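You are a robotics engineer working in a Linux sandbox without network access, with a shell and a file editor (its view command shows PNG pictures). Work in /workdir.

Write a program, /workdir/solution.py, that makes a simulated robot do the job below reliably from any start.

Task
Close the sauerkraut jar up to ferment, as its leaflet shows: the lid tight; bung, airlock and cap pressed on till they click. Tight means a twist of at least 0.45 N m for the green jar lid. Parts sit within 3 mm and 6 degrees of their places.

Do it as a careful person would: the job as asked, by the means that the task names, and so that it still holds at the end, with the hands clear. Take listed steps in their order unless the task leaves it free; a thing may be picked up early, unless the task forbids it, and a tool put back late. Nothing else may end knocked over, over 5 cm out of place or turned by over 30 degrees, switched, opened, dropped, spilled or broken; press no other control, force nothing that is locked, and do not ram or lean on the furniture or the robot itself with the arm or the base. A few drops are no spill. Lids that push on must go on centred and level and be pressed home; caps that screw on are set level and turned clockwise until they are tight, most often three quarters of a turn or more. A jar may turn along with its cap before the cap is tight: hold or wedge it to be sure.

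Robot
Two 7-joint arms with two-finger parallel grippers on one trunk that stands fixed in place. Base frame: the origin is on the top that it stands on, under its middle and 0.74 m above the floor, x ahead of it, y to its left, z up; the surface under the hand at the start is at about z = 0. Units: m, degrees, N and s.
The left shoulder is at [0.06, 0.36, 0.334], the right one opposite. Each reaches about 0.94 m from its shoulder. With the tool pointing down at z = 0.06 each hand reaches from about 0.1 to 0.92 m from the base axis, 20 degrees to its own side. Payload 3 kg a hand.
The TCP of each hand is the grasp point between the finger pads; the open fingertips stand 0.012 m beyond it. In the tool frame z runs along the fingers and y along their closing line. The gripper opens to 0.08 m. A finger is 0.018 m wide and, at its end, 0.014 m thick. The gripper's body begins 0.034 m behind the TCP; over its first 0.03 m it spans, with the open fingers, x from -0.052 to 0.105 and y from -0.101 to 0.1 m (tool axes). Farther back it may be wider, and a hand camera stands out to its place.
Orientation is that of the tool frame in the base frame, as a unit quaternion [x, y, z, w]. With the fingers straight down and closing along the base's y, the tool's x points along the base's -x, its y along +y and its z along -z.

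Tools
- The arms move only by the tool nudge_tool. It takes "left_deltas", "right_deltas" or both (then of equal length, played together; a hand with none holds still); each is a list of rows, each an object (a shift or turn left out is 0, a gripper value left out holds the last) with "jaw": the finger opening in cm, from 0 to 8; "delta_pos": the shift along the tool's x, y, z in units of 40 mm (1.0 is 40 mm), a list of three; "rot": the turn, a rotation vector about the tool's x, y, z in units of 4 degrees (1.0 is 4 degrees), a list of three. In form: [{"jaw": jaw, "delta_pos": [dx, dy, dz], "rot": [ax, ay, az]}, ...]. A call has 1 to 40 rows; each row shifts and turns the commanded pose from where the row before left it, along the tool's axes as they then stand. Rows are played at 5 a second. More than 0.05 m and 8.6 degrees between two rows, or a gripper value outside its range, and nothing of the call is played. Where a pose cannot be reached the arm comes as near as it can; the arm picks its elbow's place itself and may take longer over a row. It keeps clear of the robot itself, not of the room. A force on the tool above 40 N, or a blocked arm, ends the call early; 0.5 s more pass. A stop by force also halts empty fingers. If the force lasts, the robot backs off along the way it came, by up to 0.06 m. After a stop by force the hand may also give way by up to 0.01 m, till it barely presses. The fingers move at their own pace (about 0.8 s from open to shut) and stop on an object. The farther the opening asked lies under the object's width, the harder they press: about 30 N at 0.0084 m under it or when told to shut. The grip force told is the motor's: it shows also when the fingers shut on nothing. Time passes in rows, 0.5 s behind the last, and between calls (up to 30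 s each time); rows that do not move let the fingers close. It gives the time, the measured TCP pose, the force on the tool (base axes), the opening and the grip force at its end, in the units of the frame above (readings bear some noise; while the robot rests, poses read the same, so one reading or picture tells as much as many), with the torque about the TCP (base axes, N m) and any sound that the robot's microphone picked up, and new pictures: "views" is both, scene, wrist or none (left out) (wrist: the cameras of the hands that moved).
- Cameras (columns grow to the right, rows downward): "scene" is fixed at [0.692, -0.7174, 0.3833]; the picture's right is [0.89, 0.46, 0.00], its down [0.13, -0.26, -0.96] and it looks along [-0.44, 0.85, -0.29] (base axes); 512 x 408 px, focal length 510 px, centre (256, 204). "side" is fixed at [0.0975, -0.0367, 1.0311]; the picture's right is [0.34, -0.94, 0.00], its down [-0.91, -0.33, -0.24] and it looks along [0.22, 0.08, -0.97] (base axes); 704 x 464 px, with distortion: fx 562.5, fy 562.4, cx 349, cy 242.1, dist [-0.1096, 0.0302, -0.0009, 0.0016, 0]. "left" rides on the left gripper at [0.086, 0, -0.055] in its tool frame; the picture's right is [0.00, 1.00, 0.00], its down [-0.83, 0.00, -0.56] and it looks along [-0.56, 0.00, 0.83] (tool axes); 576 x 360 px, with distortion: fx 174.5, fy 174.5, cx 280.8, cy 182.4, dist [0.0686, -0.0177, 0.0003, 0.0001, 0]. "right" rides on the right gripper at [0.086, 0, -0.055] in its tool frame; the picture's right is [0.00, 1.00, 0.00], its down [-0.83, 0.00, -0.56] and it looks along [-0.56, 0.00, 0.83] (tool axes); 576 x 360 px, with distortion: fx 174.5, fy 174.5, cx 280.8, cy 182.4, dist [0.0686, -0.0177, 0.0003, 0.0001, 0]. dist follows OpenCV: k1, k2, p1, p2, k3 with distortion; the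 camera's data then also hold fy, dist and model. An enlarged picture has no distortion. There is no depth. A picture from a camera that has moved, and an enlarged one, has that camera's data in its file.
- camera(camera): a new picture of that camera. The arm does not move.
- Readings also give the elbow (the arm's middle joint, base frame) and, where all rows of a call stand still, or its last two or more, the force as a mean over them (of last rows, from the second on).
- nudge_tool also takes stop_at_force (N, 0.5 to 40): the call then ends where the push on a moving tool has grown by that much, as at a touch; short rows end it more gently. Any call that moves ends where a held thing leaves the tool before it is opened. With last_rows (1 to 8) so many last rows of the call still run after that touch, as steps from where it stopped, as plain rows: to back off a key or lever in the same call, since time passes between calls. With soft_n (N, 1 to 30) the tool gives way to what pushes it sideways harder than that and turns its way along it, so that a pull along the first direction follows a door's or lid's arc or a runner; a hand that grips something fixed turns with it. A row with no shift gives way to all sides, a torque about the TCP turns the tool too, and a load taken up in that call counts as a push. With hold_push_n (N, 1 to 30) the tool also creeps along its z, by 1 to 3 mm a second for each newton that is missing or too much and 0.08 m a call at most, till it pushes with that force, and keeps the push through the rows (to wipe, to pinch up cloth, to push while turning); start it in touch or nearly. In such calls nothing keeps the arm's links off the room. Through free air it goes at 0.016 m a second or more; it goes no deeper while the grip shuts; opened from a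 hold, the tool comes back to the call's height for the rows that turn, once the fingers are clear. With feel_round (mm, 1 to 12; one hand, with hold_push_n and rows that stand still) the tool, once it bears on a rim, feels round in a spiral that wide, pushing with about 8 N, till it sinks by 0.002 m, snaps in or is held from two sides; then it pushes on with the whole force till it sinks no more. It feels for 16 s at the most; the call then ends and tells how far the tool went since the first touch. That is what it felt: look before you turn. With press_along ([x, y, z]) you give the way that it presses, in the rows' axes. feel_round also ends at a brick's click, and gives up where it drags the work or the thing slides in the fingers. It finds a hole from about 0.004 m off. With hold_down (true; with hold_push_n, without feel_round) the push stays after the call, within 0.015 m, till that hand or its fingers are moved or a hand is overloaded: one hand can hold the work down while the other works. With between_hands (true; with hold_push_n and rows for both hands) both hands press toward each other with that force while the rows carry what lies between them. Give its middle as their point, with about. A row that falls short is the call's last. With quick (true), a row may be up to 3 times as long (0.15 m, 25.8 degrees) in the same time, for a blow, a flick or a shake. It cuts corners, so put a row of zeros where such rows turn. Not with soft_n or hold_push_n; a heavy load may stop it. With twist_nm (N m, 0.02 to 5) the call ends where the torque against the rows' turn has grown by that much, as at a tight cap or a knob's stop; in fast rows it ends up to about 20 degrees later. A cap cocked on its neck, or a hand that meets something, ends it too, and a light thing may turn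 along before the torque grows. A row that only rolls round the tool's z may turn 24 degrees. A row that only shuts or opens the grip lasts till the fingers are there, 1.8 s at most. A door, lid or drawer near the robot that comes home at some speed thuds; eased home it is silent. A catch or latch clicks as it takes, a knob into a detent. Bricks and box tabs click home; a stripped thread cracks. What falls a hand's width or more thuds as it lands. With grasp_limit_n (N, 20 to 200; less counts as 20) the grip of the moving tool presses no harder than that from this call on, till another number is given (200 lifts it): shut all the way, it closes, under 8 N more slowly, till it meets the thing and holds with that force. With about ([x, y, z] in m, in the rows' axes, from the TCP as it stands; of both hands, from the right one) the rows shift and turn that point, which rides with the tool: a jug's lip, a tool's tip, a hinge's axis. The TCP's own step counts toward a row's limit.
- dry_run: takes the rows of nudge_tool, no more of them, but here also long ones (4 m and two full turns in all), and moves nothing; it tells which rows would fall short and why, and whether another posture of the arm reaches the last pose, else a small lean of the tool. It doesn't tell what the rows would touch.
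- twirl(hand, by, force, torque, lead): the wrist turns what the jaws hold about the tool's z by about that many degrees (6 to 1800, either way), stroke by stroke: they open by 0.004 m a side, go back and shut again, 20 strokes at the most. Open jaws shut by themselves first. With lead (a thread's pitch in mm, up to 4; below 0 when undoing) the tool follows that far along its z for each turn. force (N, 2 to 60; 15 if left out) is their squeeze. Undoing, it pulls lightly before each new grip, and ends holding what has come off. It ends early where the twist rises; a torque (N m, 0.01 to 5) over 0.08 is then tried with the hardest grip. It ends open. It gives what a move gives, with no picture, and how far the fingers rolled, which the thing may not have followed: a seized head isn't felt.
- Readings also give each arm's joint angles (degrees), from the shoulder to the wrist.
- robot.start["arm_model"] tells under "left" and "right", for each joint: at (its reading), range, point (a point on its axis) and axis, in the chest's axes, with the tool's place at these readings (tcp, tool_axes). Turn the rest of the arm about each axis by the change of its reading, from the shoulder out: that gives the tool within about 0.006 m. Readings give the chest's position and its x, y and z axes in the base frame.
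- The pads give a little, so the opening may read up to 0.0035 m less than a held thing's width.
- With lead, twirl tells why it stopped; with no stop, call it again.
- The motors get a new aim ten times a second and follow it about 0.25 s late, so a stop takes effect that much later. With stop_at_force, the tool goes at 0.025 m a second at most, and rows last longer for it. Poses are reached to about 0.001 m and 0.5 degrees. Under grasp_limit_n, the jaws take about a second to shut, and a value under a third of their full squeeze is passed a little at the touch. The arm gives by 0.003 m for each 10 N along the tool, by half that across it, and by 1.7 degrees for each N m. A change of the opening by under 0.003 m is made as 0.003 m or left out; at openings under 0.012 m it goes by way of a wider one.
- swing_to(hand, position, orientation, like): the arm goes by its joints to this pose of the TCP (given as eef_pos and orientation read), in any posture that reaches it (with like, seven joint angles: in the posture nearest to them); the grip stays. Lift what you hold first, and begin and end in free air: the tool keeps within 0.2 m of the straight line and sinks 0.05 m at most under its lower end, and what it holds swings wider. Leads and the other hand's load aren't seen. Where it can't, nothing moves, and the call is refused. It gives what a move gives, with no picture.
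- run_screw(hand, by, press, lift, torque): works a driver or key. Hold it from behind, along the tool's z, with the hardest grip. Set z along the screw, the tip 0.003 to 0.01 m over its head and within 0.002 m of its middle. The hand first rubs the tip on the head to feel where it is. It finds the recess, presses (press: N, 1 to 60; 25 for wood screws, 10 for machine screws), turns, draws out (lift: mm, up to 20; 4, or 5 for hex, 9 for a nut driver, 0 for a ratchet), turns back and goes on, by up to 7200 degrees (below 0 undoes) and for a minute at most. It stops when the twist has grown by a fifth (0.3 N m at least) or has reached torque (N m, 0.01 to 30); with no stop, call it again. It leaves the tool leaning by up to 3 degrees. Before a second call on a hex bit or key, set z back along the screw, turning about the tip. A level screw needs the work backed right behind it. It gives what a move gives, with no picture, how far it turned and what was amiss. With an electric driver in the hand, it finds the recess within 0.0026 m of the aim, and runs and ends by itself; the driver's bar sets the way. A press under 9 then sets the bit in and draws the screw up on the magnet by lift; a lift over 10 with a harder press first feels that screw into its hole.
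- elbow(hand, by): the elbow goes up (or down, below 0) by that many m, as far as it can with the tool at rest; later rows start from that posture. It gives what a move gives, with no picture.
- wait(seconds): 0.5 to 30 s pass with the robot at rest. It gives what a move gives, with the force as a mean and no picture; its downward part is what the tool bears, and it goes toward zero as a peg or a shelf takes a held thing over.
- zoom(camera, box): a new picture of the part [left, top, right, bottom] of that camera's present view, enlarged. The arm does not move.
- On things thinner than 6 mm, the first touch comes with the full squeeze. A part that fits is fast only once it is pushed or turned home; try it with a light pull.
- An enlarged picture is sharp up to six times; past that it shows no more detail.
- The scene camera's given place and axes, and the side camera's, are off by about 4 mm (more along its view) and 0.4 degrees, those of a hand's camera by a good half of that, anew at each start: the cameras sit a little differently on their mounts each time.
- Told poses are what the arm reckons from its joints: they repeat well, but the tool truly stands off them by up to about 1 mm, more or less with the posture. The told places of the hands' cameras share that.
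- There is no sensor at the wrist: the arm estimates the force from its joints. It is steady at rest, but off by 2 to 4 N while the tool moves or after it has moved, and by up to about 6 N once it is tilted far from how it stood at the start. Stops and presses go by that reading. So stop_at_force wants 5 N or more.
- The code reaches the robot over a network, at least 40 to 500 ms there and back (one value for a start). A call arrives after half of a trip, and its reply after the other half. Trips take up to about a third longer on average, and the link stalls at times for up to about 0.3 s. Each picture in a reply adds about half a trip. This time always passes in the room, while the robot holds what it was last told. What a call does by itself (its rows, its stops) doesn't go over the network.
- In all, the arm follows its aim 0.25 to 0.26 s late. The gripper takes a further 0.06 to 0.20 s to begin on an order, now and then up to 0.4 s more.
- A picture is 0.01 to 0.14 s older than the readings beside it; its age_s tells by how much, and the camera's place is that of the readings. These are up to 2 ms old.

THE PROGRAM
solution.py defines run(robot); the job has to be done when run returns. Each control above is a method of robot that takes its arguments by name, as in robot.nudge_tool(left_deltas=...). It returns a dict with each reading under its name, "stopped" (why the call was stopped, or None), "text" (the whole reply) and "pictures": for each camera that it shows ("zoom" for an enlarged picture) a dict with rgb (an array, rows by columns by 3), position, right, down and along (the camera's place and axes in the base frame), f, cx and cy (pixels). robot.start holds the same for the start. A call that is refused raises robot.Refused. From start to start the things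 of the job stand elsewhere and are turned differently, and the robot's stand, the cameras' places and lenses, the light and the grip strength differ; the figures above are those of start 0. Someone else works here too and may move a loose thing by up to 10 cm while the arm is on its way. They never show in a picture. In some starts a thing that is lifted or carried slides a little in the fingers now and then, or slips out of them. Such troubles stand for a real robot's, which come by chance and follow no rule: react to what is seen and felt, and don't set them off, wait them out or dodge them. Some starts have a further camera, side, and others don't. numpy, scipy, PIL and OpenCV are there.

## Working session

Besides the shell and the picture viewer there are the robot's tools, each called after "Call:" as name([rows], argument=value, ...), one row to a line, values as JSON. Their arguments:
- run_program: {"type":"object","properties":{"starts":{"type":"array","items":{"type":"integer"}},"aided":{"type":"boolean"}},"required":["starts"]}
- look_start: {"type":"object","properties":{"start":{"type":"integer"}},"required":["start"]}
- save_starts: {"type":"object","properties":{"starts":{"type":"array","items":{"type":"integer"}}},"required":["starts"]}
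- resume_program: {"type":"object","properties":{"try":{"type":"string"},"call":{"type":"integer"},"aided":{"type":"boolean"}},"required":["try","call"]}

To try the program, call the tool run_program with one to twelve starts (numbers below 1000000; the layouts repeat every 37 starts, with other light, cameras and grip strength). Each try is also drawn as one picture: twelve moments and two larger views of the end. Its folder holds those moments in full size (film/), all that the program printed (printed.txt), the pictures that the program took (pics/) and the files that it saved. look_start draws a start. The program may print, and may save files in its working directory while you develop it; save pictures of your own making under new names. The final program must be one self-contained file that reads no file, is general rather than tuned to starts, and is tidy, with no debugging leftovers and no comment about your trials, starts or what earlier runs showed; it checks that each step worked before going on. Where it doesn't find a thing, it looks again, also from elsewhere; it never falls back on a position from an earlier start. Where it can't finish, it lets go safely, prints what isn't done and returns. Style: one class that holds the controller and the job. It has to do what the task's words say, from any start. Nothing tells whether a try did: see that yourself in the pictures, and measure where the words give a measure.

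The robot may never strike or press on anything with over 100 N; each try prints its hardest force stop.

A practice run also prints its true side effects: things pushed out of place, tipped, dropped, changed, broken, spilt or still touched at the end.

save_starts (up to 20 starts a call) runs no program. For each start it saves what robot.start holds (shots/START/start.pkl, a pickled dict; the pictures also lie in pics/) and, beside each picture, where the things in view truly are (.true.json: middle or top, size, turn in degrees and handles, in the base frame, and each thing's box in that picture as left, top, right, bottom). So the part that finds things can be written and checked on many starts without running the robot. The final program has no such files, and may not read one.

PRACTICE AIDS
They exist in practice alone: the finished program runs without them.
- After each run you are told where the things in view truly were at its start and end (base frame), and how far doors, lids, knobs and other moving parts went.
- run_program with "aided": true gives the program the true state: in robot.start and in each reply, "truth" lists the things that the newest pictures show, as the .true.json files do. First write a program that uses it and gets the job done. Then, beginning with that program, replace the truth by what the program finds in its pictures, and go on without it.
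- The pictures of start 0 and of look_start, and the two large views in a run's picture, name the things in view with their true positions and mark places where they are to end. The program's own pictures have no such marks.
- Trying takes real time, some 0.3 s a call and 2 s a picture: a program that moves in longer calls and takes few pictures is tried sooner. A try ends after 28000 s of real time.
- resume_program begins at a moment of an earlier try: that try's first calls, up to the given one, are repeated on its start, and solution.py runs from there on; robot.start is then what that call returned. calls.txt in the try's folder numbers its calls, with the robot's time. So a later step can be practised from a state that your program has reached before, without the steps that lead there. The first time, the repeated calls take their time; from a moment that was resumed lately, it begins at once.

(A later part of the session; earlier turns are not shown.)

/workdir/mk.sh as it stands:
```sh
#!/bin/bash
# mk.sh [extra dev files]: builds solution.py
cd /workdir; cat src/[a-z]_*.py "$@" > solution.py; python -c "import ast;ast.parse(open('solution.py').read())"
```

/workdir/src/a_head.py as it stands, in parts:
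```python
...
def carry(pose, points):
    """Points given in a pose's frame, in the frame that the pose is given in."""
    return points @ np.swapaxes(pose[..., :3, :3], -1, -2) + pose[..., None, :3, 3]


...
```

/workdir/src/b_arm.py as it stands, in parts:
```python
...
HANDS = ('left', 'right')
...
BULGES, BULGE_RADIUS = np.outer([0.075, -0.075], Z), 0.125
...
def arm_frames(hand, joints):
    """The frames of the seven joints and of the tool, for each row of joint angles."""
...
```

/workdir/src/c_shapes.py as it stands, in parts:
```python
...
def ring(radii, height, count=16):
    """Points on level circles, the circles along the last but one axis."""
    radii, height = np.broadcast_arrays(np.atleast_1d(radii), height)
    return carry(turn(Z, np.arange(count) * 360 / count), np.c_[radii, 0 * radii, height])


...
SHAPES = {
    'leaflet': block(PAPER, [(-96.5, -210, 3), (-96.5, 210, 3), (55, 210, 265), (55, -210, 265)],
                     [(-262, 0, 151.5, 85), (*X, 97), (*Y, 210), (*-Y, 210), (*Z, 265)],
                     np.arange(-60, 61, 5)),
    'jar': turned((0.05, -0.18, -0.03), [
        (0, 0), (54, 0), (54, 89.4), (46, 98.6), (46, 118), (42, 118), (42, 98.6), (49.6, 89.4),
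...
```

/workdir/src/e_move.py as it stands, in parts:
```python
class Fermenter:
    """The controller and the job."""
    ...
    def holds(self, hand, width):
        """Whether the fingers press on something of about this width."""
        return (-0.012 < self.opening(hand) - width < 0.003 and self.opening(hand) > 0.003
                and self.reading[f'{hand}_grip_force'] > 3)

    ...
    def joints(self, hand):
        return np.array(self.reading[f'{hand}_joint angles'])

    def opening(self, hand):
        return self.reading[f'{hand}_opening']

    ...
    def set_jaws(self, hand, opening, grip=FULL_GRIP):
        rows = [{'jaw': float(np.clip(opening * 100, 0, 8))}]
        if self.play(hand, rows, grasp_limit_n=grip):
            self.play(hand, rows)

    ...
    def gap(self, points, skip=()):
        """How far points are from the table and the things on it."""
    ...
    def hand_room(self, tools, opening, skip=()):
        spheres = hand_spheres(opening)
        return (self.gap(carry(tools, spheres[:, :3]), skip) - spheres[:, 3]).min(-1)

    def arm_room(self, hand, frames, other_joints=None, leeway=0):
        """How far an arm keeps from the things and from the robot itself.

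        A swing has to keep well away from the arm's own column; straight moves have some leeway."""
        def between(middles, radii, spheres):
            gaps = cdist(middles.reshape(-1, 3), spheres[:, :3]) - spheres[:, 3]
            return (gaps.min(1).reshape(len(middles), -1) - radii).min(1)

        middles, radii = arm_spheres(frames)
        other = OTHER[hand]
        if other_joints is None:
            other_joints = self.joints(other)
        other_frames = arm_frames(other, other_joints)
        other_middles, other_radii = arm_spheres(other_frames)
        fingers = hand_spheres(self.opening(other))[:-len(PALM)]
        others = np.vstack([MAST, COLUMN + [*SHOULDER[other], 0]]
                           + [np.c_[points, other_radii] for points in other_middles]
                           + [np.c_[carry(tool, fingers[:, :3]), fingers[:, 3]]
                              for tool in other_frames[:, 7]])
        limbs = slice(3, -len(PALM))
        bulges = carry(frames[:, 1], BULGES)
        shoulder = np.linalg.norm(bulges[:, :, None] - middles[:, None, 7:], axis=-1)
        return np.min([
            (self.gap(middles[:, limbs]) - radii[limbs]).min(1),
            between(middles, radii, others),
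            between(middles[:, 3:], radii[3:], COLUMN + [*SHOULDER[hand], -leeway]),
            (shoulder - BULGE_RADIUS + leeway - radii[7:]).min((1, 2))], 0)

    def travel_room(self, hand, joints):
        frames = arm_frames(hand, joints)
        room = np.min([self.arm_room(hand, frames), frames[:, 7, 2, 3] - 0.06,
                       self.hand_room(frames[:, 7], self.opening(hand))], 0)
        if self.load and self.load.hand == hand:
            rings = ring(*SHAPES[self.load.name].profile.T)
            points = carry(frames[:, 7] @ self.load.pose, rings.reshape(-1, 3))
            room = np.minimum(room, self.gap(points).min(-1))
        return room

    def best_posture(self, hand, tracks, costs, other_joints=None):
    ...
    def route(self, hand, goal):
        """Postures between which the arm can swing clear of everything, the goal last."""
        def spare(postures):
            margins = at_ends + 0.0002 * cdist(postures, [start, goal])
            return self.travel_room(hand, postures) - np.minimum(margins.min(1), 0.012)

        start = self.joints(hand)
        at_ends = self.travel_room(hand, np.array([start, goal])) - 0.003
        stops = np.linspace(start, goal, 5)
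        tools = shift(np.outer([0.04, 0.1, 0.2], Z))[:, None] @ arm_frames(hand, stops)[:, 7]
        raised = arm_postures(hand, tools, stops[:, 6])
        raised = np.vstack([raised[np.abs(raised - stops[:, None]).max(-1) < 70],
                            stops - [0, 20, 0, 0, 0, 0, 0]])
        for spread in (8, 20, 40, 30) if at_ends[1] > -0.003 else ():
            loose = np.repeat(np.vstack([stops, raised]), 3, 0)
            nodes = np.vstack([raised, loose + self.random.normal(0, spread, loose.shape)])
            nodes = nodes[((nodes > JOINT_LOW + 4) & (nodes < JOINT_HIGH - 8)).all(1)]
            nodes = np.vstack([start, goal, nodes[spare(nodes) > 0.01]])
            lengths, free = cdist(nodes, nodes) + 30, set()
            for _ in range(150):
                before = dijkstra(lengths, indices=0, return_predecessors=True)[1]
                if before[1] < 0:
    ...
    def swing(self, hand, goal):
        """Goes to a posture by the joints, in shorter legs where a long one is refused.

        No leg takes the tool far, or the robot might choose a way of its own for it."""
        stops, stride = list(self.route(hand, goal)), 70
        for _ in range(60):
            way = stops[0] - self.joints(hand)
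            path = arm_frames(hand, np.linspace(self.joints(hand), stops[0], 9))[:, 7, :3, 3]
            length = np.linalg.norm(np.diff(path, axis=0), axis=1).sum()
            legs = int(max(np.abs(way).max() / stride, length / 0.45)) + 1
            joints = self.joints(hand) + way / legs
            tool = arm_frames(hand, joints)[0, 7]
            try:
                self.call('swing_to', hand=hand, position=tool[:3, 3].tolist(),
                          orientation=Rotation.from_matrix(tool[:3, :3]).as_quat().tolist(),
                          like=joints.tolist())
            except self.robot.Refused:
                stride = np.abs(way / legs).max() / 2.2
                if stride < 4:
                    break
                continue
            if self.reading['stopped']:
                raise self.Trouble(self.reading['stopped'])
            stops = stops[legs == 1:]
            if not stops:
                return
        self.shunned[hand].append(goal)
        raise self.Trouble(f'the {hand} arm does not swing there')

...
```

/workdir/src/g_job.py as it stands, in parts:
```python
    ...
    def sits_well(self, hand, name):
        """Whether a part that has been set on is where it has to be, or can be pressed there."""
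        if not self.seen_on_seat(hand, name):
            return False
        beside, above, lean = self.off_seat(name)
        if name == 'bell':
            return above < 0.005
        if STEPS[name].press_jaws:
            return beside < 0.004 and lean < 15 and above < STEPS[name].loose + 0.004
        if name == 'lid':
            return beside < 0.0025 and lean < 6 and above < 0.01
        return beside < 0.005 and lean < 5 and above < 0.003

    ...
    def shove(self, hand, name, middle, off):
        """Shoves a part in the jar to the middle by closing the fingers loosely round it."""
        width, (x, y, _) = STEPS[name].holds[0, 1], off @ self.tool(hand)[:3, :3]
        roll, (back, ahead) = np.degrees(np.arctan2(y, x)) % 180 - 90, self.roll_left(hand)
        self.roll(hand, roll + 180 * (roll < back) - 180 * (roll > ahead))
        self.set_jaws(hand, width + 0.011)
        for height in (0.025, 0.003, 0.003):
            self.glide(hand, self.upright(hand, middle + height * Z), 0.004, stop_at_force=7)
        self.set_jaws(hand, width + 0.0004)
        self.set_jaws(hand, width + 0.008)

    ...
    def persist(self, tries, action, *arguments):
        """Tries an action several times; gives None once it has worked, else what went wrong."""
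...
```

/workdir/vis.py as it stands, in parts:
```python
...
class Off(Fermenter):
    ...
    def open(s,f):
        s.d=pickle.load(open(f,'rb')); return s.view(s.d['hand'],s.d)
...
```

```bash
cd /workdir && d=$(ls -d runs/* | tail -1); echo $d; cat $d/log.txt | cut -c1-300
```

```text
runs/098_start26
[135 196] === add lid
[138 199] v0 inspect lid OK sup 0.92 fill 0.78 at [433.8 193.9  28.1] tilt 0.1 err [-0.2 -0.1  0.1] 0 1.0s
[138 199] take lid left tcp [ 0.  -0.  35.4] tilt 0 open 0.0592 [ 26.2   2.9  -2.1 154.6   0.1  22.5 -14. ]
[141 204] v1 take lid OK sup 0.90 fill 0.76 at [433.7 193.7  28.2] tilt 0.1 err [-0.3 -0.3  0.2] 0 0.1s
[145 212]   shut 0.0474 30.9
[146 214] held 0.0474 31.4
[150 219] v2 check_load lid OK sup 0.93 fill 0.43 at [406.1 -17.1 171.1] tilt 0.5 err [-0.9 -0.1  0.1] 1 0.4s
[150 219]   in hand moved [-0.5 -0.4 -0.2] [-0.3 -0.3 -0. ]
[151 219] v3 check_host jar OK sup 0.82 fill -0.66 at [405.8 -17.1  60.1] tilt 0.1 err [-0.2 -0.1  1.1] 0 0.1s
[154 226] * let go [0.4 9.3 0.3]
[160 232] v4 check_host jar OK sup 0.70 fill -0.76 at [405.6 -17.4  60.4] tilt 0.2 err [-0.4 -0.4  1.4] 0 0.1s
[161 232] v5 seen_on_seat lid OK sup 0.85 fill 0.59 at [405.5 -17.3 131.9] tilt 0.1 err [-0.5 -0.3  0.9] 0 0.2s
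[161 232] * off seat lid True [0.2 7.  0.2]
[167 242] * bear on lid 540 jar -177 rel 320
[175 253] * borne 1.0 [-1.2  0.6 13.8]
[177 258] * run down 235 [-1.1 -1.8 17.9] jar -177 rel 264
[186 268] v6 check_host jar OK sup 0.90 fill -0.80 at [406.2 -17.9  60.4] tilt 0.1 err [ 0.2 -0.9  1.4] 0 0.1s
[187 268] v7 seen_on_seat lid OK sup 0.92 fill 0.86 at [406.1 -17.8 127.3] tilt 0.2 err [ 0.1 -0.8  0.3] 0 0.2s
[187 268] * off seat lid True [0.1 2.4 0.2]
[195 283] * bear on lid 235 jar -177 rel 264
[201 292] * borne 1.6 [ 0.5  0.7 13.2]
[203 296] * run down 0 [ 0.1  3.2 14.7] jar -177 rel 139
[211 305] v8 check_host jar OK sup 0.92 fill -0.80 at [406.6 -17.7  60.7] tilt 0.1 err [ 0.6 -0.7  1.7] 0 0.1s
[212 305] v9 seen_on_seat lid OK sup 0.87 fill 0.81 at [406.4 -17.5 124.1] tilt 0.3 err [ 0.4 -0.5  0.1] 0 0.2s
[212 305] * off seat lid True [ 0.2 -1.1  0.3]
[224 321] * TWIST idle -0.11 ['-17', '-1', '3', '-23', '-13', '-11', '-3', '-17'] [ 27.8   9.7  19.5 134.9  -5.7  36.   -3.7]
[225 321] * bear on lid 0 jar -177 rel 139
[234 333] * borne 1.5 [-1.1  1.6 24.4]
[243 342] * TWIST True 8 1/25/1 6/25/2 16/24/2 25/23/1 38/24/0 50/27/1 51/24/2 54/26/2 z 139.5 jar -178 rel 146
[253 353] v10 check_host jar OK sup 0.85 fill -0.77 at [405.7 -17.6  60.6] tilt 0.2 err [-0.3 -0.6  1.6] 0 0.1s
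[254 353] v11 seen_on_seat lid OK sup 0.89 fill 0.63 at [405.6 -17.5 124.1] tilt 0.0 err [-0.4 -0.5  1.1] 0 0.2s
[254 353] * off seat lid True [ 0.1 -1.   0.2]
[254 353] now guard [-1 -1 97] t0 weight [-1  0 98] t0 lid [  0   0 123] t0
[255 353] FINAL guard [-1 -1 97] t0 weight [-1  0 98] t0 seal [ -1   0 117] t0 lid [  0   0 123] t0 bung [ -60 -152   22] t0 body [  27 -250   27] t90 bell [  10 -121   27] t0 cap [ -67 -244   16] t0
```

```bash
cd /workdir && cp -r src src_old10 && ls runs/095_start169 && cat runs/095_start169/printed.txt && awk '{print $NF}' runs/095_start169/calls.txt | uniq -c | tr '\n' ' ' | cut -c1-1500
```

```text
calls.txt
film.png
printed.txt
solution.py
Not done: weight, seal, lid, bung, body, bell, cap; the jar is not where it was.
      3 swing_to       1 wait      18 zoom       4 swing_to       1 wait       7 zoom       3 swing_to       1 wait       1 zoom       1 swing_to       1 wait       1 zoom       5 nudge_tool       2 swing_to       1 wait       2 zoom       6 nudge_tool       1 swing_to       1 wait       2 zoom       2 swing_to       1 wait       1 zoom       2 swing_to       1 wait       1 zoom       5 nudge_tool      60 swing_to       1 wait       2 zoom       2 swing_to       1 wait       2 zoom       1 swing_to       1 wait       2 zoom       7 nudge_tool       1 wait       2 zoom       5 swing_to       1 wait       1 zoom       1 swing_to       1 wait       1 zoom       5 nudge_tool       1 swing_to       1 wait       2 zoom       7 nudge_tool       1 wait       2 zoom      10 nudge_tool       1 wait       2 zoom      10 nudge_tool       1 wait       2 zoom      10 nudge_tool       1 wait       2 zoom      10 nudge_tool       1 wait       2 zoom      10 nudge_tool       1 wait       2 zoom       1 nudge_tool       1 wait       2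 zoom       1 swing_to       1 wait       1 zoom       2 swing_to       1 wait       1 zoom       5 nudge_tool       1 swing_to       1 wait       2 zoom       7 nudge_tool       1 wait       2 zoom       2 swing_to       1 wait       1 zoom       2 swing_to       1 wait       1 zoom       5 nudge_tool       1 swing_to       1 wait       2 zoom       7 nudge_tool       1 wait       2 zoom       2 swing_to       1 wait       1 zoom       1 swing_to       1 wait    
```

```bash
cd /workdir && grep -l "jar is not where" runs/*/log.txt | tail -20; grep -h "MOVED" runs/09[0-4]*/log.txt runs/08*/log.txt | cut -c1-150 | head -40
```

```text
runs/026_start1/log.txt
runs/026_start3/log.txt
runs/056_start11/log.txt
runs/063_start1/log.txt
runs/067_start1/log.txt
runs/071_start17/log.txt
runs/072_start17/log.txt
runs/075_start22/log.txt
runs/088_start56/log.txt
[95 116] !! MOVED guard [0.2, 0.288, 0.027] 0 -> [0.245, 0.241, 0.027] 0
[413 596] !! MOVED bell [0.302, -0.38, 0.023] 90 -> [0.274, -0.361, 0.01] 90
[278 414] !! MOVED bung [0.375, -0.195, 0.022] 0 -> [0.358, -0.247, 0.022] 0
[413 580] !! MOVED bell [0.301, -0.379, 0.022] 90 -> [0.293, -0.379, 0.01] 89
[394 510] !! MOVED bung [0.442, -0.097, 0.013] 0 -> [0.516, -0.148, 0.011] 68
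[465 653] !! MOVED body [0.401, -0.409, 0.024] 90 -> [0.402, -0.41, 0.018] 90
[241 318] !! MOVED bung [0.298, -0.079, 0.022] 0 -> [0.323, -0.127, 0.023] 45
[242 323] !! MOVED bung [0.323, -0.127, 0.023] 45 -> [0.327, -0.135, 0.021] 90
[351 524] !! MOVED bell [0.42, -0.281, 0.02] 90 -> [0.416, -0.278, 0.01] 89
[330 644] !! MOVED bell [0.379, -0.339, 0.02] 90 -> [0.371, -0.332, 0.01] 89
[368 719] !! MOVED cap [0.283, -0.225, 0.012] 16 -> [0.232, -0.253, 0.007] 0
[104 170] !! MOVED weight [0.259, 0.049, 0.098] 0 -> [0.263, 0.049, 0.099] 0
[429 656] !! MOVED bung [0.287, -0.046, 0.013] 0 -> [0.335, -0.036, 0.013] 180
[436 675] !! MOVED bung [0.34, -0.36, 0.024] 105 -> [0.332, -0.365, 0.012] 66
[143 190] !! MOVED lid [0.425, 0.314, 0.028] 0 -> [0.36, 0.283, 0.028] 0
[311 445] !! MOVED guard [0.344, 0.015, 0.097] 0 -> [0.341, 0.012, 0.097] 0
[187 275] !! MOVED guard [0.406, -0.017, 0.097] 0 -> [0.402, -0.018, 0.097] 0
[187 275] !! MOVED weight [0.405, -0.016, 0.098] 0 -> [0.401, -0.018, 0.098] 0
[157 223] !! MOVED lid [0.405, 0.168, 0.028] 0 -> [0.365, 0.21, 0.028] 0
[36 39] !! MOVED jar [0.262, 0.002, 0.059] 0 -> [0.212, 0.037, 0.059] 0
```

```bash
cd /workdir && cat > dev/two.py <<'EOF'
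def MAIN(s):
    s.persist(2,s.survey); s.persist(3,s.add,'guard'); s.persist(2,s.add,'weight')
EOF
./mk.sh dev/log.py dev/two.py
```

```text
(no output)
```

Call:
run_program(starts=[169], aided=true)

```text
start 169: the program ran to its end; ended at 188 s after 145 calls; force stops 0; side effects: kraut weight is still touched; picture: runs/099_start169/film.png
truly, at the start (base frame, m): sauerkraut jar middle [0.324, -0.002, 0.059], turned 117.0 degrees; cabbage guard middle [0.265, 0.324, 0.027], turned -99.0 degrees; stoneware weight middle [0.248, 0.176, 0.022], turned 137.0 degrees; jar seal middle [0.429, 0.336, 0.015], turned 130.0 degrees; airlock bell middle [0.37, -0.176, 0.027], turned -58.0 degrees; green jar lid middle [0.443, 0.172, 0.028], turned -87.0 degrees; rubber bung middle [0.448, -0.064, 0.013], turned -69.0 degrees; airlock body middle [0.368, -0.293, 0.018], turned -100.0 degrees; airlock cap middle [0.281, -0.119, 0.013], turned -150.0 degrees; fermenting jar leaflet middle [0.629, 0.022, 0.133], turned -92.0 degrees; airlock board middle [0.364, -0.184, 0.017], turned -94.0 degrees; jar parts board middle [0.38, 0.229, 0.005], turned -87.0 degrees
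truly, at the end (base frame, m): sauerkraut jar middle [0.33, -0.079, 0.059], turned 150.0 degrees; cabbage guard middle [0.333, -0.073, 0.098], turned -34.0 degrees; stoneware weight middle [0.286, 0.012, 0.558], turned 115.0 degrees; jar seal middle [0.429, 0.336, 0.015], turned 130.0 degrees; airlock bell middle [0.379, -0.204, 0.027], turned -53.0 degrees; green jar lid middle [0.443, 0.172, 0.028], turned -87.0 degrees; rubber bung middle [0.448, -0.064, 0.013], turned -69.0 degrees; airlock body middle [0.364, -0.332, 0.018], turned -97.0 degrees; airlock cap middle [0.278, -0.135, 0.011], turned 180.0 degrees
['the left arm does not swing there', 'the jar is not where it was']
```

```bash
cd /workdir && d=$(ls -d runs/* | tail -1); ./lg $(basename $d) 230
```

```text
/workdir/runs/099_start169
[34 27] === add guard
[39 38] v25 inspect guard OK sup 0.86 fill 0.79 at [264.6 323.6  26.7] tilt 0.0 err [-0.4 -0.4 -0.3] 0 0.4s
[39 38] take guard left tcp [ 0.  -0.  26.9] tilt 30 open 0.024 [  16.4  -10.7   -4.6  170.1   -5.4   50.6 -182. ]
[42 44] v26 take guard OK sup 0.88 fill 0.76 at [264.9 323.8  26.8] tilt 0.1 err [-0.1 -0.2 -0.2] 0 0.1s
[46 51]   shut 0.0113 29.7
[47 53] held 0.0113 29.2
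[51 57] v27 check_load guard OK sup 0.91 fill 0.80 at [325.2   0.3 164.5] tilt 0.1 err [-0.8  0.3  0.5] 0 0.3s
[51 57]   in hand moved [ 1.  -0.8 -0.5] [-0.  -0.1  0. ]
[52 57] v28 check_host jar OK sup 0.76 fill 0.39 at [323.1  -1.9  58.9] tilt 0.0 err [-0.9  0.1 -0.1] 0 0.1s
[55 66] * let go [0.6 1.8 0.2]
[61 73] v29 check_host jar OK sup 0.78 fill -0.30 at [323.1  -2.   58.8] tilt 0.0 err [-0.9  0.  -0.2] 0 0.1s
[62 73] v30 seen_on_seat guard OK sup 0.90 fill 0.67 at [322.9  -2.4  97.5] tilt 0.0 err [-1.1  0.6 -0.5] 0 0.1s
[62 73] * off seat guard True [0.5 0.2 0. ]
[62 73] * centre guard [-0.2 -0.5  0.2] true [ 0. -1.] 0
[62 73] now guard [ 0 -1 98] t0
[62 73] === add weight
[66 78] v31 inspect weight OK sup 0.90 fill 0.67 at [247.4 175.9  21.8] tilt 13.5 err [-0.6 -0.1 -0.2] 14 0.8s
[66 78] take weight left tcp [ 0.   0.  24.6] tilt 0 open 0.038 [ 87.6   4.4 -18.1 160.8 132.8 -15.8 -62. ]
[70 88] v32 take weight OK sup 0.92 fill 0.51 at [248.1 175.8  22.4] tilt 13.8 err [ 0.1 -0.2  0.4] 14 0.1s
[74 95]   shut 0.025 29.2
[75 97] held 0.025 29.1
[75 97]    refused swing_to left [ 44.7   1.8  18.4 155.7  58.7   7.4 -41.3] it found no way there; nothing moved
[77 98] !! MOVED jar [0.324, -0.002, 0.059] 0 -> [0.334, -0.051, 0.059] 1
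[77 98] !! MOVED guard [0.324, -0.003, 0.098] 0 -> [0.334, -0.052, 0.098] 1
[78 100] !! MOVED jar [0.334, -0.051, 0.059] 1 -> [0.331, -0.082, 0.064] 7
[78 100] !! MOVED guard [0.334, -0.052, 0.098] 1 -> [0.333, -0.087, 0.103] 7
[78 100] !! MOVED bell [0.37, -0.179, 0.027] 0 -> [0.378, -0.202, 0.027] 0
[78 100] !! MOVED body [0.368, -0.293, 0.018] 90 -> [0.364, -0.325, 0.018] 90
[78 100] !! MOVED cap [0.281, -0.122, 0.013] 20 -> [0.279, -0.133, 0.011] 14
[78 100] !! MOVED small board [0.365, -0.187, 0.017] 0 -> [0.373, -0.21, 0.017] 0
[78 100] !! GUARD [ 2. -5.]
[79 101] !! MOVED jar [0.331, -0.082, 0.064] 7 -> [0.33, -0.079, 0.059] 0
[79 101] !! MOVED body [0.364, -0.325, 0.018] 90 -> [0.364, -0.332, 0.018] 90
[79 101] !! GUARD [3. 6.]
[134 178] * TROUBLE Trouble('the left arm does not swing there') 
[134 178] === add weight
[137 181] v33 check_load weight OK sup 0.85 fill 0.56 at [322.8  -1.6 160.8] tilt 1.6 err [-1.2  0.4  0.8] 1 0.3s
[137 181]   in hand moved [-0.2 -0.2  0.2] [-0.1 -1.5  0. ]
[138 181] v34 check_host guard NO sup 0.24 fill -0.41 at [328.7 -35.3  97.4] tilt 0.0 err [-4.3 37.7 -0.6] 0 0.1s
[143 187] * TROUBLE Trouble('the jar is not where it was') 
[144 187] FINAL guard [ 3  6 98] t0 weight [-44  91 558] t7 seal [ 99 415  15] t0 lid [113 251  28] t0 bung [118  15  13] t180 body [  34 -253   18] t90 bell [  49 -125   27] t0 cap [-52 -56  11] t14
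```

```bash
cd /workdir && sed -n 1,40p runs/099_start169/swings.txt; tail -4 runs/099_start169/swings.txt; ls runs/099_start169 runs/099_start169/film | head -70 | tr '\n' ' '
```

```text
1 left [-25.8 -14.3   2.9 129.4   0.5  65.  -13.3] [-25.1 -14.2   2.2 129.3   0.1  65.  -13.2]
2 left [-65. -20.   0. 135.   0.  65. -45.] [-65.1 -19.9   0.  134.9   0.2  65.1 -45.1]
3 right [ 26.3 -27.7   5.1 131.1   4.2  86.3  10. ] [ 25.9 -27.7   5.6 131.1   4.2  86.3  10.1]
23 right [-19.6 -23.8   2.8 133.    2.1  75.7 -17.5] [-19.1 -23.8   2.3 133.    1.9  75.6 -17.3]
24 right [-65. -20.   0. 135.   0.  65. -45.] [-65.3 -19.9   0.3 134.9   0.   65.2 -44.9]
25 left [-33.6 -33.    6.7 138.9   3.7  78.7 -29.5] [-31.9 -33.    5.5 139.    2.7  78.5 -28.4]
26 left [ -2.2 -46.1  13.3 142.9   7.2  92.3 -14. ] [ -2.9 -46.3  14.  142.9   7.4  92.4 -14.1]
35 left [  2.  -37.7   4.4 149.    7.2  85.6 -64.1] [  3.2 -37.5   3.4 149.    6.6  85.4 -63.8]
36 left [   7.6  -29.    -5.6  155.2    6.5   78.6 -113.9] [   8.8  -29.1   -6.6  155.2    6.1   78.6 -113.6]
37 left [  12.1  -20.6  -14.6  161.4    6.5   71.9 -164. ] [  13.4  -20.8  -16.1  161.5    5.9   71.7 -163.6]
40 left [  16.4  -10.7   -4.6  170.1   -5.4   50.6 -182. ] [  16.8  -10.7   -5.1  170.    -5.3   50.8 -182.2]
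48 left [  21.5   -8.9    4.5  158.     5.9   56.7 -177.6] [  24.6   -8.9    1.3  158.     5.3   56.7 -177.3]
49 left [  41.9    7.7    4.   133.3   25.4   61.6 -146. ] [  40.3    7.8    5.6  133.2   25.1   61.6 -145.8]
59 left [  2.3  -2.   52.  147.1   2.7  34.1 -98. ] [  1.6  -2.   52.6 147.3   2.9  33.8 -98.3]
63 left [  17.7   -5.4   27.8  149.6    6.7   52.4 -134.2] [  17.    -5.5   28.4  149.8    6.9   52.1 -134.6]
64 left [  33.5   -8.7    3.1  152.    10.4   71.  -170. ] [  32.4   -8.8    4.2  152.    10.6   70.9 -170.2]
67 left [  65.7  -15.2   -3.4  145.8   80.3   30.1 -113.7] [  63.5  -15.1   -1.4  145.7   80.3   30.8 -113.4]
68 left [ 87.6   4.4 -18.1 160.8 132.8 -15.8 -62. ] [ 75.1   3.7  -4.9 161.8 129.1 -16.2 -57.6]
76 left [ 32.3   3.5  36.2 160.8  94.1  -8.4 -43.3] [ 31.4   3.5  37.4 160.9  93.3  -8.8 -42.1]
77 left [ 39.9   2.4  25.2 157.5  69.9   1.9 -41.1] [ 30.5   2.5  34.5 157.8  68.2   1.5 -39.5]
78 left [ 42.1   1.3  19.2 154.2  45.3  12.3 -39. ] [ 29.6   1.3  31.6 154.4  44.3  12.3 -38.3]
79 left [ 47.4   0.1  10.1 150.8  22.   23.1 -38.1] [ 28.2   0.2  29.3 150.7  21.7  23.2 -37.8]
80 left [ 46.7  -0.4   9.  148.9  10.7  28.5 -37.9] [ 27.3  -0.5  28.5 149.   11.1  28.4 -38.1]
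81 left [ 46.3  -0.8   8.6 148.1   5.4  31.1 -38. ] [ 26.8  -0.8  28.2 148.    5.4  31.3 -37.9]
82 left [ 46.   -0.9   8.4 147.6   2.5  32.6 -38. ] [ 26.6  -1.   28.  147.5   3.3  32.7 -38.4]
83 left [ 45.9  -1.    8.3 147.3   1.5  33.3 -38.2] [ 26.4  -1.1  27.9 147.4   2.1  33.  -38.5]
84 left [ 45.8  -1.1   8.3 147.3   0.9  33.4 -38.2] [ 26.4  -1.1  27.9 147.2   1.6  33.6 -38.6]
85 left [ 45.8  -1.1   8.3 147.2   0.6  33.7 -38.3] [ 26.4  -1.2  27.9 147.2   1.7  33.7 -39.2]
86 left [ 45.8  -1.1   8.3 147.2   0.7  33.8 -38.6] [ 26.4  -1.2  27.9 147.2   1.7  33.7 -39.2]
87 left [ 45.8  -1.1   8.3 147.2   0.7  33.8 -38.6] [ 26.4  -1.2  27.9 147.2   1.7  33.7 -39.2]
88 left [ 45.8  -1.1   8.3 147.2   0.7  33.8 -38.6] [ 26.4  -1.2  27.9 147.2   1.7  33.7 -39.2]
89 left [ 45.8  -1.1   8.3 147.2   0.7  33.8 -38.6] [ 26.4  -1.2  27.9 147.2   1.7  33.7 -39.2]
90 left [ 45.8  -1.1   8.3 147.2   0.7  33.8 -38.6] [ 26.4  -1.2  27.9 147.2   1.7  33.7 -39.2]
91 left [ 45.8  -1.1   8.3 147.2   0.7  33.8 -38.6] [ 26.4  -1.2  27.9 147.2   1.7  33.7 -39.2]
92 left [ 45.8  -1.1   8.3 147.2   0.7  33.8 -38.6] [ 26.4  -1.2  27.9 147.2   1.7  33.7 -39.2]
93 left [ 45.8  -1.1   8.3 147.2   0.7  33.8 -38.6] [ 26.4  -1.2  27.9 147.2   1.7  33.7 -39.2]
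94 left [ 45.8  -1.1   8.3 147.2   0.7  33.8 -38.6] [ 26.4  -1.2  27.9 147.2   1.7  33.7 -39.2]
95 left [ 45.8  -1.1   8.3 147.2   0.7  33.8 -38.6] [ 26.4  -1.2  27.9 147.2   1.7  33.7 -39.2]
96 left [ 45.8  -1.1   8.3 147.2   0.7  33.8 -38.6] [ 26.4  -1.2  27.9 147.2   1.7  33.7 -39.2]
97 left [ 45.8  -1.1   8.3 147.2   0.7  33.8 -38.6] [ 26.4  -1.2  27.9 147.2   1.7  33.7 -39.2]
134 left [ 45.8  -1.1   8.3 147.2   0.7  33.8 -38.6] [ 26.4  -1.2  27.9 147.2   1.7  33.7 -39.2]
135 left [ 65.3  -1.  -11.3 147.1  -0.4  33.8 -68. ] [ 26.8  -1.2  27.3 147.2   0.8  33.8 -68.9]
139 left [ 25.2 -10.   25.5 123.5   6.5  70.1 -20.4] [ 23.7 -10.   26.9 123.4   6.5  70.2 -20.5]
140 left [ 23.6 -18.8  23.6  99.8  12.2 106.3  28. ] [ 23.2 -18.9  23.8  99.9  12.3 106.2  27.7]
runs/099_start169: calls.txt film film.png log.txt pics printed.txt s034_add_guard.pkl s039_take_guard.pkl s062_add_weight.pkl s066_take_weight.pkl s134_add_weight.pkl solution.py swings.txt v000.pkl v001.pkl v002.pkl v003.pkl v004.pkl v005.pkl v006.pkl v007.pkl v008.pkl v009.pkl v010.pkl v011.pkl v012.pkl v013.pkl v014.pkl v015.pkl v016.pkl v017.pkl v018.pkl v019.pkl v020.pkl v021.pkl v022.pkl v023.pkl v024.pkl v025.pkl v026.pkl v027.pkl v028.pkl v029.pkl v030.pkl v031.pkl v032.pkl v033.pkl v034.pkl v035.pkl v036.pkl  runs/099_start169/film: 00_0s.png 01_16s.png 02_27s.png 03_44s.png 04_66s.png 05_77s.png 06_97s.png 07_108s.png 08_129s.png 09_152s.png 10_170s.png 11_188s.png 
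```

View /workdir/runs/099_start169/film.png

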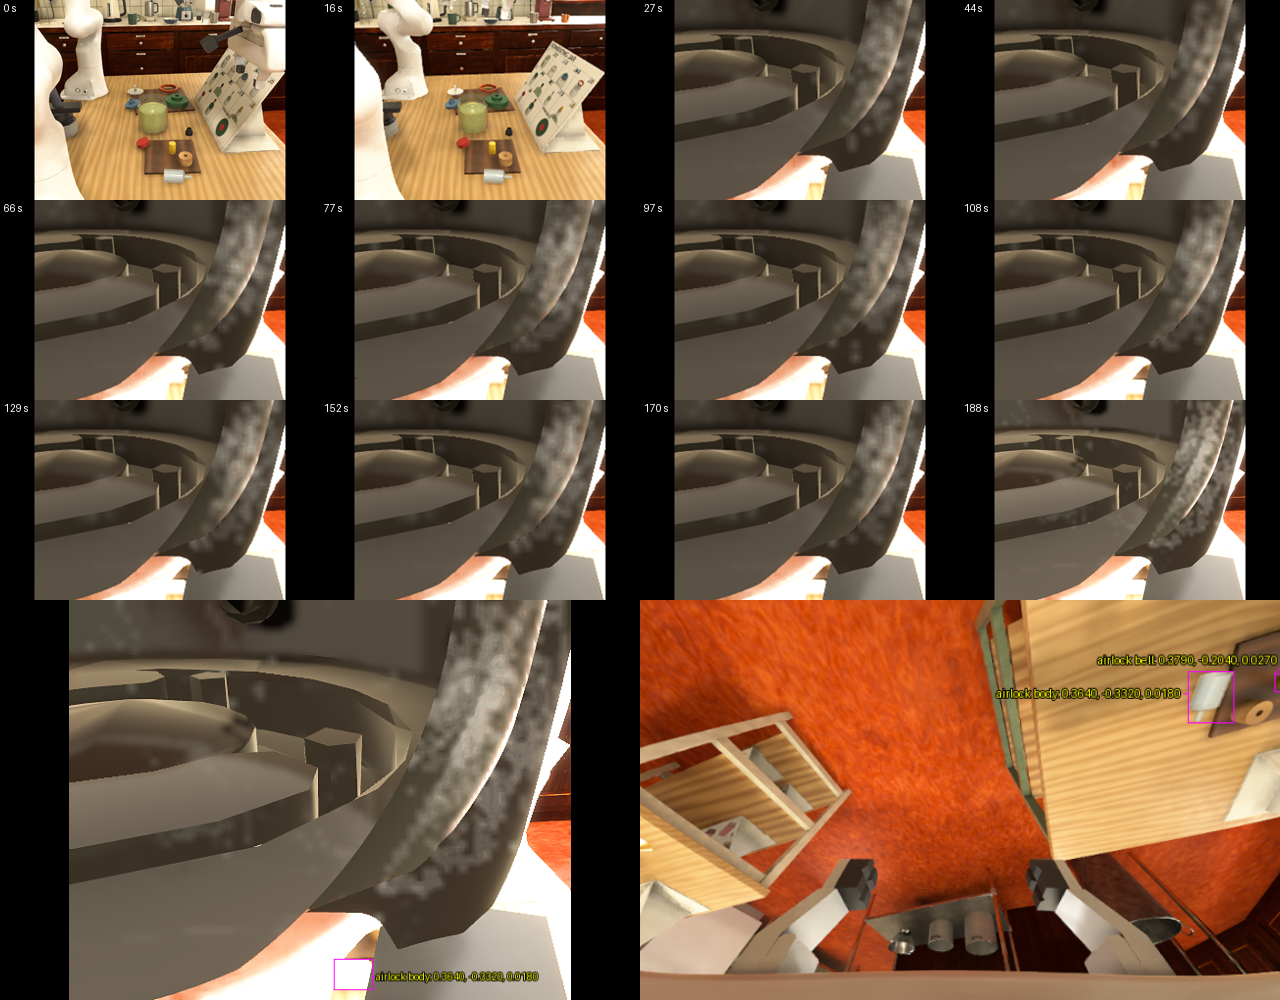

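```bash
cd /workdir && cat fake.py | head -40; cat > t37.py <<'EOF'
import pickle,numpy as np,sys
src=''.join(open('src/'+f).read() for f in sorted(__import__('os').listdir('src')) if f.endswith('.py'))
exec(src)
np.set_printoptions(precision=1,suppress=True,linewidth=200)
d=pickle.load(open('runs/099_start169/s134_add_weight.pkl','rb'))
s=Fermenter.__new__(Fermenter); s.__dict__.update(d); s.shunned={h:[] for h in HANDS}
print({k:v[:3,3]*1000 for k,v in s.poses.items()})
J=np.array([[75.1,3.7,-4.9,161.8,129.1,-16.2,-57.6],[31.4,3.5,37.4,160.9,93.3,-8.8,-42.1],[30.5,2.5,34.5,157.8,68.2,1.5,-39.5],[29.6,1.3,31.6,154.4,44.3,12.3,-38.3],[28.2,.2,29.3,150.7,21.7,23.2,-37.8],[26.4,-1.2,27.9,147.2,1.7,33.7,-39.2]])
for a,b in zip(J,J[1:]):
    P=np.linspace(a,b,5); F=arm_frames('left',P)
    for p,f,r in zip(P,F,s.travel_room('left',P)): print(p,f[7,:3,3]*1000,f[7,:3,2]*100,'room %.1f'%(r*1000))
    print()
EOF
python t37.py; sed -n 72,80p runs/099_start169/calls.txt
```

```text
import pickle,json,glob,numpy as np
class Fake:
    """kinematic stand-in for offline checks"""
    class Refused(Exception): pass
    def __init__(f,s,ns):
        f.start=pickle.load(open(f'/workdir/shots/{s}/start.pkl','rb')); f.ns=ns; T={}
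        for p in glob.glob(f'/workdir/shots/{s}/pics/*.true.json'):
            for t in json.load(open(p))['things']: T[t['name']]=t
        f.start['truth']=list(T.values()); f.r=dict(f.start)
    def swing_to(f,hand,position,orientation,like):
        f.r=dict(f.r); f.r['clock']+=0.9+abs(np.array(like)-f.r[hand+'_joint angles']).max()/38
        f.r.update({hand+'_eef_pos':position,hand+'_orientation':orientation,hand+'_joint angles':list(np.round(like,1))}); return f.r
    def wait(f,seconds): return f.r
    def camera(f,camera): return f.r
    def zoom(f,camera,box): return {'pictures':{'zoom':{'box':box}}}
{'leaflet': array([630.1,  23.5,  -0.4]), 'jar': array([323. ,  -2. ,  -0.2]), 'cap': array([ 283.8, -117. ,    6.1]), 'bell': array([ 370.5, -173.6,    7.1]), 'bung': array([447.2, -62.3,  27.8]), 'body': array([ 405.3, -297.9,   17.3]), 'small board': array([ 364.4, -181.5,   -1.6]), 'stand': array([ 401.5, -224.2,    8.7]), 'lid': array([441.8, 172.6,   9. ]), 'seal': array([428.4, 336.2,   6.8]), 'large board': array([377.9, 229.6,  -0.8]), 'guard': array([323.1,  -2. ,  79.8])}
[ 75.1   3.7  -4.9 161.8 129.1 -16.2 -57.6] [244.8 176.2 102.4] [ 23.3   0.9 -97.3] room 26.1
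[ 64.2   3.7   5.7 161.6 120.1 -14.3 -53.7] [258.9 156.6 102.9] [ 23.9  -4.7 -97. ] room 23.4
[ 53.2   3.6  16.2 161.4 111.2 -12.5 -49.9] [270.  135.4 104.4] [ 23.6 -10.4 -96.6] room 10.9
[ 42.3   3.5  26.8 161.1 102.2 -10.7 -46. ] [278.  113.1 107. ] [ 22.5 -15.8 -96.1] room -1.6
[ 31.4   3.5  37.4 160.9  93.3  -8.8 -42.1] [283.1  90.6 110.7] [ 20.7 -20.8 -95.6] room -11.5

[ 31.4   3.5  37.4 160.9  93.3  -8.8 -42.1] [283.1  90.6 110.7] [ 20.7 -20.8 -95.6] room -11.5
[ 31.2   3.2  36.7 160.1  87.   -6.2 -41.5] [288.3  71.6 114.4] [ 18.4 -24.9 -95.1] room -3.8
[ 30.9   3.   36.  159.4  80.8  -3.7 -40.8] [292.   54.  118.5] [ 15.7 -28.3 -94.6] room -3.3
[ 30.7   2.8  35.2 158.6  74.5  -1.1 -40.1] [294.5  38.1 122.7] [ 12.9 -30.7 -94.3] room -3.3
[ 30.5   2.5  34.5 157.8  68.2   1.5 -39.5] [295.9  23.9 127. ] [  9.9 -32.4 -94.1] room -4.0

[ 30.5   2.5  34.5 157.8  68.2   1.5 -39.5] [295.9  23.9 127. ] [  9.9 -32.4 -94.1] room -4.0
[ 30.3   2.2  33.8 157.   62.2   4.2 -39.2] [296.5  11.3 131.6] [  6.8 -33.3 -94. ] room -1.3
[ 30.1   1.9  33.  156.1  56.2   6.9 -38.9] [296.6   0.7 136. ] [  3.8 -33.4 -94.2] room -1.0
[ 29.8   1.6  32.3 155.2  50.3   9.6 -38.6] [296.6  -7.7 140.2] [  1.1 -32.6 -94.5] room -1.8
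[ 29.6   1.3  31.6 154.4  44.3  12.3 -38.3] [296.5 -14.1 144.1] [ -1.2 -31.1 -95. ] room -1.3

[ 29.6   1.3  31.6 154.4  44.3  12.3 -38.3] [296.5 -14.1 144.1] [ -1.2 -31.1 -95. ] room -1.3
[ 29.2   1.   31.  153.5  38.6  15.  -38.2] [296.9 -18.8 147.9] [ -3.1 -28.9 -95.7] room 2.0
[ 28.9   0.8  30.5 152.6  33.   17.8 -38. ] [297.7 -21.4 151.4] [ -4.6 -26.1 -96.4] room 3.3
[ 28.6   0.5  29.9 151.6  27.3  20.5 -37.9] [299.4 -22.1 154.6] [ -5.4 -22.7 -97.2] room 7.1
[ 28.2   0.2  29.3 150.7  21.7  23.2 -37.8] [302.1 -21.  157.7] [ -5.6 -18.7 -98.1] room 11.7

[ 28.2   0.2  29.3 150.7  21.7  23.2 -37.8] [302.1 -21.  157.7] [ -5.6 -18.7 -98.1] room 11.7
[ 27.8  -0.1  28.9 149.8  16.7  25.8 -38.1] [305.2 -18.6 161. ] [ -5.2 -14.7 -98.8] room 16.4
[ 27.3  -0.5  28.6 148.9  11.7  28.5 -38.5] [309.4 -14.8 164.4] [ -4.2 -10.3 -99.4] room 21.2
[ 26.8  -0.8  28.2 148.1   6.7  31.1 -38.9] [314.9  -9.7 168. ] [ -2.6  -5.6 -99.8] room 26.0
[ 26.4  -1.2  27.9 147.2   1.7  33.7 -39.2] [321.6  -3.3 171.8] [  -0.4   -0.6 -100. ] room 30.8

72 91.9 s nudge_tool
73 94.3 s nudge_tool
74 95.3 s nudge_tool
75 97.0 s nudge_tool
76 98.5 s swing_to
77 99.9 s swing_to
78 101.3 s swing_to
79 102.7 s swing_to
80 104.2 s swing_to
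```

```bash
cd /workdir && cat > t38.py <<'EOF'
exec(open('t37.py').read().split("J=np")[0])
P=np.linspace([24,4.6,48,164.2,117.7,-19,-44.6],[65.3,-1,-11.3,147.1,-0.4,33.8,-38.6],12); F=arm_frames('left',P)
rings = ring(*SHAPES[s.load.name].profile.T)
load=s.gap(carry(F[:,7]@s.load.pose,rings.reshape(-1,3))).min(-1)
for p,f,a,h,l in zip(P,F,s.arm_room('left',F),s.hand_room(F[:,7],0.025),load): print(p,f[7,:3,3]*1000,'arm %.1f hand %.1f load %.1f'%(a*1000,h*1000,l*1000))
EOF
python t38.py; grep -n "travel_room\|arm_room" src/*.py
```

```text
{'leaflet': array([630.1,  23.5,  -0.4]), 'jar': array([323. ,  -2. ,  -0.2]), 'cap': array([ 283.8, -117. ,    6.1]), 'bell': array([ 370.5, -173.6,    7.1]), 'bung': array([447.2, -62.3,  27.8]), 'body': array([ 405.3, -297.9,   17.3]), 'small board': array([ 364.4, -181.5,   -1.6]), 'stand': array([ 401.5, -224.2,    8.7]), 'lid': array([441.8, 172.6,   9. ]), 'seal': array([428.4, 336.2,   6.8]), 'large board': array([377.9, 229.6,  -0.8]), 'guard': array([323.1,  -2. ,  79.8])}
[ 24.    4.6  48.  164.2 117.7 -19.  -44.6] [246.2 175.8 102.8] arm -40.0 hand 64.5 load 62.4
[ 27.8   4.1  42.6 162.6 107.  -14.2 -44.1] [266.6 136.7 104.3] arm -29.0 hand 46.3 load 58.2
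[ 31.5   3.6  37.2 161.1  96.2  -9.4 -43.5] [281.5  99.2 108.9] arm -13.3 hand 34.8 load 17.1
[ 35.3   3.1  31.8 159.5  85.5  -4.6 -43. ] [291.2  64.8 115.7] arm 6.2 hand 4.3 load -1.8
[ 39.    2.6  26.4 158.   74.8   0.2 -42.4] [296.6  35.  123.8] arm 28.6 hand -3.8 load -2.0
[ 42.8   2.1  21.  156.4  64.    5.  -41.9] [298.6  10.8 132.3] arm 44.0 hand 4.6 load -1.5
[ 46.5   1.5  15.7 154.9  53.3   9.8 -41.3] [298.9  -7.2 140.5] arm 58.0 hand 10.3 load -0.8
[ 50.3   1.   10.3 153.3  42.5  14.6 -40.8] [298.7 -18.6 148. ] arm 73.9 hand 16.4 load 0.5
[ 54.    0.5   4.9 151.8  31.8  19.4 -40.2] [299.8 -23.3 154.5] arm 91.1 hand 24.7 load 6.5
[ 57.8   0.   -0.5 150.2  21.1  24.2 -39.7] [303.4 -21.8 160.3] arm 109.1 hand 31.3 load 15.3
[ 61.5  -0.5  -5.9 148.7  10.3  29.  -39.1] [310.9 -14.6 165.8] arm 114.7 hand 37.2 load 23.0
[ 65.3  -1.  -11.3 147.1  -0.4  33.8 -38.6] [323.1  -2.5 171.7] arm 119.7 hand 49.1 load 31.5
src/e_move.py:139:    def arm_room(self, hand, frames, other_joints=None, leeway=0):
src/e_move.py:167:    def travel_room(self, hand, joints):
src/e_move.py:169:        room = np.min([self.arm_room(hand, frames), frames[:, 7, 2, 3] - 0.06,
src/e_move.py:194:                room = self.arm_room(hand, arm_frames(hand, joints), other_joints, leeway)
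src/e_move.py:208:            return self.travel_room(hand, postures) - np.minimum(margins.min(1), 0.012)
src/e_move.py:211:        at_ends = self.travel_room(hand, np.array([start, goal])) - 0.003
src/g_job.py:499:            if self.travel_room(hand, self.joints(hand)[None])[0] < 0.015:
```

```bash
cd /workdir && python - <<'EOF'
p='src/e_move.py'; s=open(p).read()
def rep(a,b):
    global s
    assert s.count(a)==1,(a,s.count(a)); s=s.replace(a,b)
rep('''        """How far an arm keeps from the things and from the robot itself.
''','''        """How far an arm keeps from the things, the rest of the robot, its column and its shoulder.
''')
rep('''        return np.min([
            (self.gap(middles[:, limbs]) - radii[limbs]).min(1),''','''        return np.array([
            (self.gap(middles[:, limbs]) - radii[limbs]).min(1),''')
rep('''(shoulder - BULGE_RADIUS + leeway - radii[7:]).min((1, 2))], 0)''','''(shoulder - BULGE_RADIUS + leeway - radii[7:]).min((1, 2))])''')
rep('''        frames = arm_frames(hand, joints)
        room = np.min([self.arm_room(hand, frames), frames[:, 7, 2, 3] - 0.06,
                       self.hand_room(frames[:, 7], self.opening(hand))], 0)
        if self.load and self.load.hand == hand:
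            rings = ring(*SHAPES[self.load.name].profile.T)
            points = carry(frames[:, 7] @ self.load.pose, rings.reshape(-1, 3))
            room = np.minimum(room, self.gap(points).min(-1))
        return room
''','''        """For each posture, the rooms of the arm, of the hand and of what it holds."""
        frames = arm_frames(hand, joints)
        rooms = [*self.arm_room(hand, frames), frames[:, 7, 2, 3] - 0.06,
                 self.hand_room(frames[:, 7], self.opening(hand))]
        if self.load and self.load.hand == hand:
            rings = ring(*SHAPES[self.load.name].profile.T)
            points = carry(frames[:, 7] @ self.load.pose, rings.reshape(-1, 3))
            rooms.append(self.gap(points).min(-1))
        return np.transpose(rooms)
''')
rep('''other_joints, leeway)
                here''','''other_joints, leeway).min(0)
                here''')
rep('''        """Postures between which the arm can swing clear of everything, the goal last."""
        def spare(postures):
            margins = at_ends + 0.0002 * cdist(postures, [start, goal])
            return self.travel_room(hand, postures) - np.minimum(margins.min(1), 0.012)
''','''        """Postures between which the arm can swing clear of everything, the goal last.

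        A room that is scant at one end may stay so near that end; the others have to be kept."""
        def spare(postures):
            margins = at_ends + 0.0002 * cdist(postures, [start, goal])[..., None]
            return (self.travel_room(hand, postures) - np.minimum(margins.min(1), 0.012)).min(1)
''')
rep("if at_ends[1] > -0.003 else ()","if at_ends[1].min() > -0.003 else ()")
rep('''            stops = stops[legs == 1:]
''','''            stops, stride = stops[legs == 1:], min(1.5 * stride, 70)
''')
open(p,'w').write(s)
p='src/g_job.py'; s=open(p).read()
rep("if self.travel_room(hand, self.joints(hand)[None])[0] < 0.015:","if self.travel_room(hand, self.joints(hand)).min() < 0.015:")
rep("return beside < 0.005 and lean < 5 and above < 0.003","return beside < 0.012 and lean < 5 and above < 0.003")
rep("        self.set_jaws(hand, width + 0.011)\n","        self.set_jaws(hand, width + 0.005 + 2 * max(np.linalg.norm(off), 0.003))\n")
open(p,'w').write(s)
EOF
cat pl.sh; cat plan.py; grep -n "travel_room\|arm_room" dev/*.py *.py | grep -v "^solution\|^dev/_res" | cut -c1-120
```

```text
sed -e 's/ q \[[^]]*\]//' -e 's/like \[[^]]*\]//' -e 's/the commanded pose now lies.*//' -e 's/ err None//' -e 's/ stop None \[\]//' -e 's/ right t=/ t=/' $1/printed.txt | cut -c1-${2:-260}
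# offline grip planning on true places
from vis import *
import json
from multiprocessing import Pool
class Plan(Fermenter):
    def __init__(s):
        Fermenter.__init__(s,SimpleNamespace(start={'pictures':{}})); s.unseen_height=0; s.q={h:PARKED.astype(float) for h in HANDS}
    def joints(s,h): return s.q[h]
    def opening(s,h): return 0.08
    def tool(s,h): return arm_frames(h,s.q[h])[0,7]
def truth(n):
    T={}
    for p in glob.glob(f'shots/{n}/pics/*.true.json'):
        for t in json.load(open(p))['things']: T[t['name']]=t
    return T
def setup(n):
    T=truth(n); s=Plan()
    for k,v in NAMES.items():
        if v not in T: continue
        t=T[v]; c=np.array(t['centre'])
        if SHAPES[k].table is None: s.poses[k]=shift(c*[1,1,0])@turn(Z,t['yaw']+90)
        else: s.poses[k]=shift(c)@turn(Z,t['yaw']-90)@turn(Y,t['tilt'] if t['tilt']>45 else 0)@shift(-SHAPES[k].middle)
        if k in STEPS and t['tilt']<45: s.poses[k][2,3]=max(s.poses[k][2,3],0)
    s.stack=['jar']; return s,T
def one(n):
    s,T=setup(n); out=[]
    for k in STEPS:
        if k not in s.poses: s.poses[k]=s.seat(k); s.stack.append(k); continue
        if k in sys.argv[1].split(','):
            g=s.seating_grip(k,s.poses[k])
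            out.append('%s:%s'%(k[:3],'NONE' if not g else '%s%d %.0f%s'%(g.hand[0],round(np.degrees(np.arctan2(-g.pose[2,0],-g.pose[2,2]))),g.cost,'F' if abs(g.joints[4])>110 else '')))
        s.poses[k]=s.seat(k); s.stack.append(k)
    return '%2d '%n+' '.join('%-14s'%o for o in out)
if __name__=='__main__':
    os.environ['OMP_NUM_THREADS']='1'
    for l in Pool(2).imap(one,map(int,sys.argv[2].split(",")) if sys.argv[2:] else range(37)): print(l,flush=True)
t15.py:11:                x=o.best_posture(hand,tr,c,PARKED); r+=['%.2f'%x[0],x[2].round(),'room %.3f'%o.arm_room(hand,a
t20.py:7:    print(q.round(),(f[0,7,:3,3]*1000).round(),'room %.1f'%(1000*o.travel_room('right',q[None])[0]),sp[i]*1000,
t34.py:5:    print((s.travel_room(hand,np.linspace(s.joints(hand),goal,12))*1000).round())
t36.py:8:    return np.c_[bt(m,r,MAST),bt(m[:,3:],r[3:],COLUMN+[*SHOULDER[hand],0]),(sh-BULGE_RADIUS-r[7:]).min((1,2)),s
t37.py:11:    for p,f,r in zip(P,F,s.travel_room('left',P)): print(p,f[7,:3,3]*1000,f[7,:3,2]*100,'room %.1f'%(r*1000))
t38.py:5:for p,f,a,h,l in zip(P,F,s.arm_room('left',F),s.hand_room(F[:,7],0.025),load): print(p,f[7,:3,3]*1000,'arm %.1f
```

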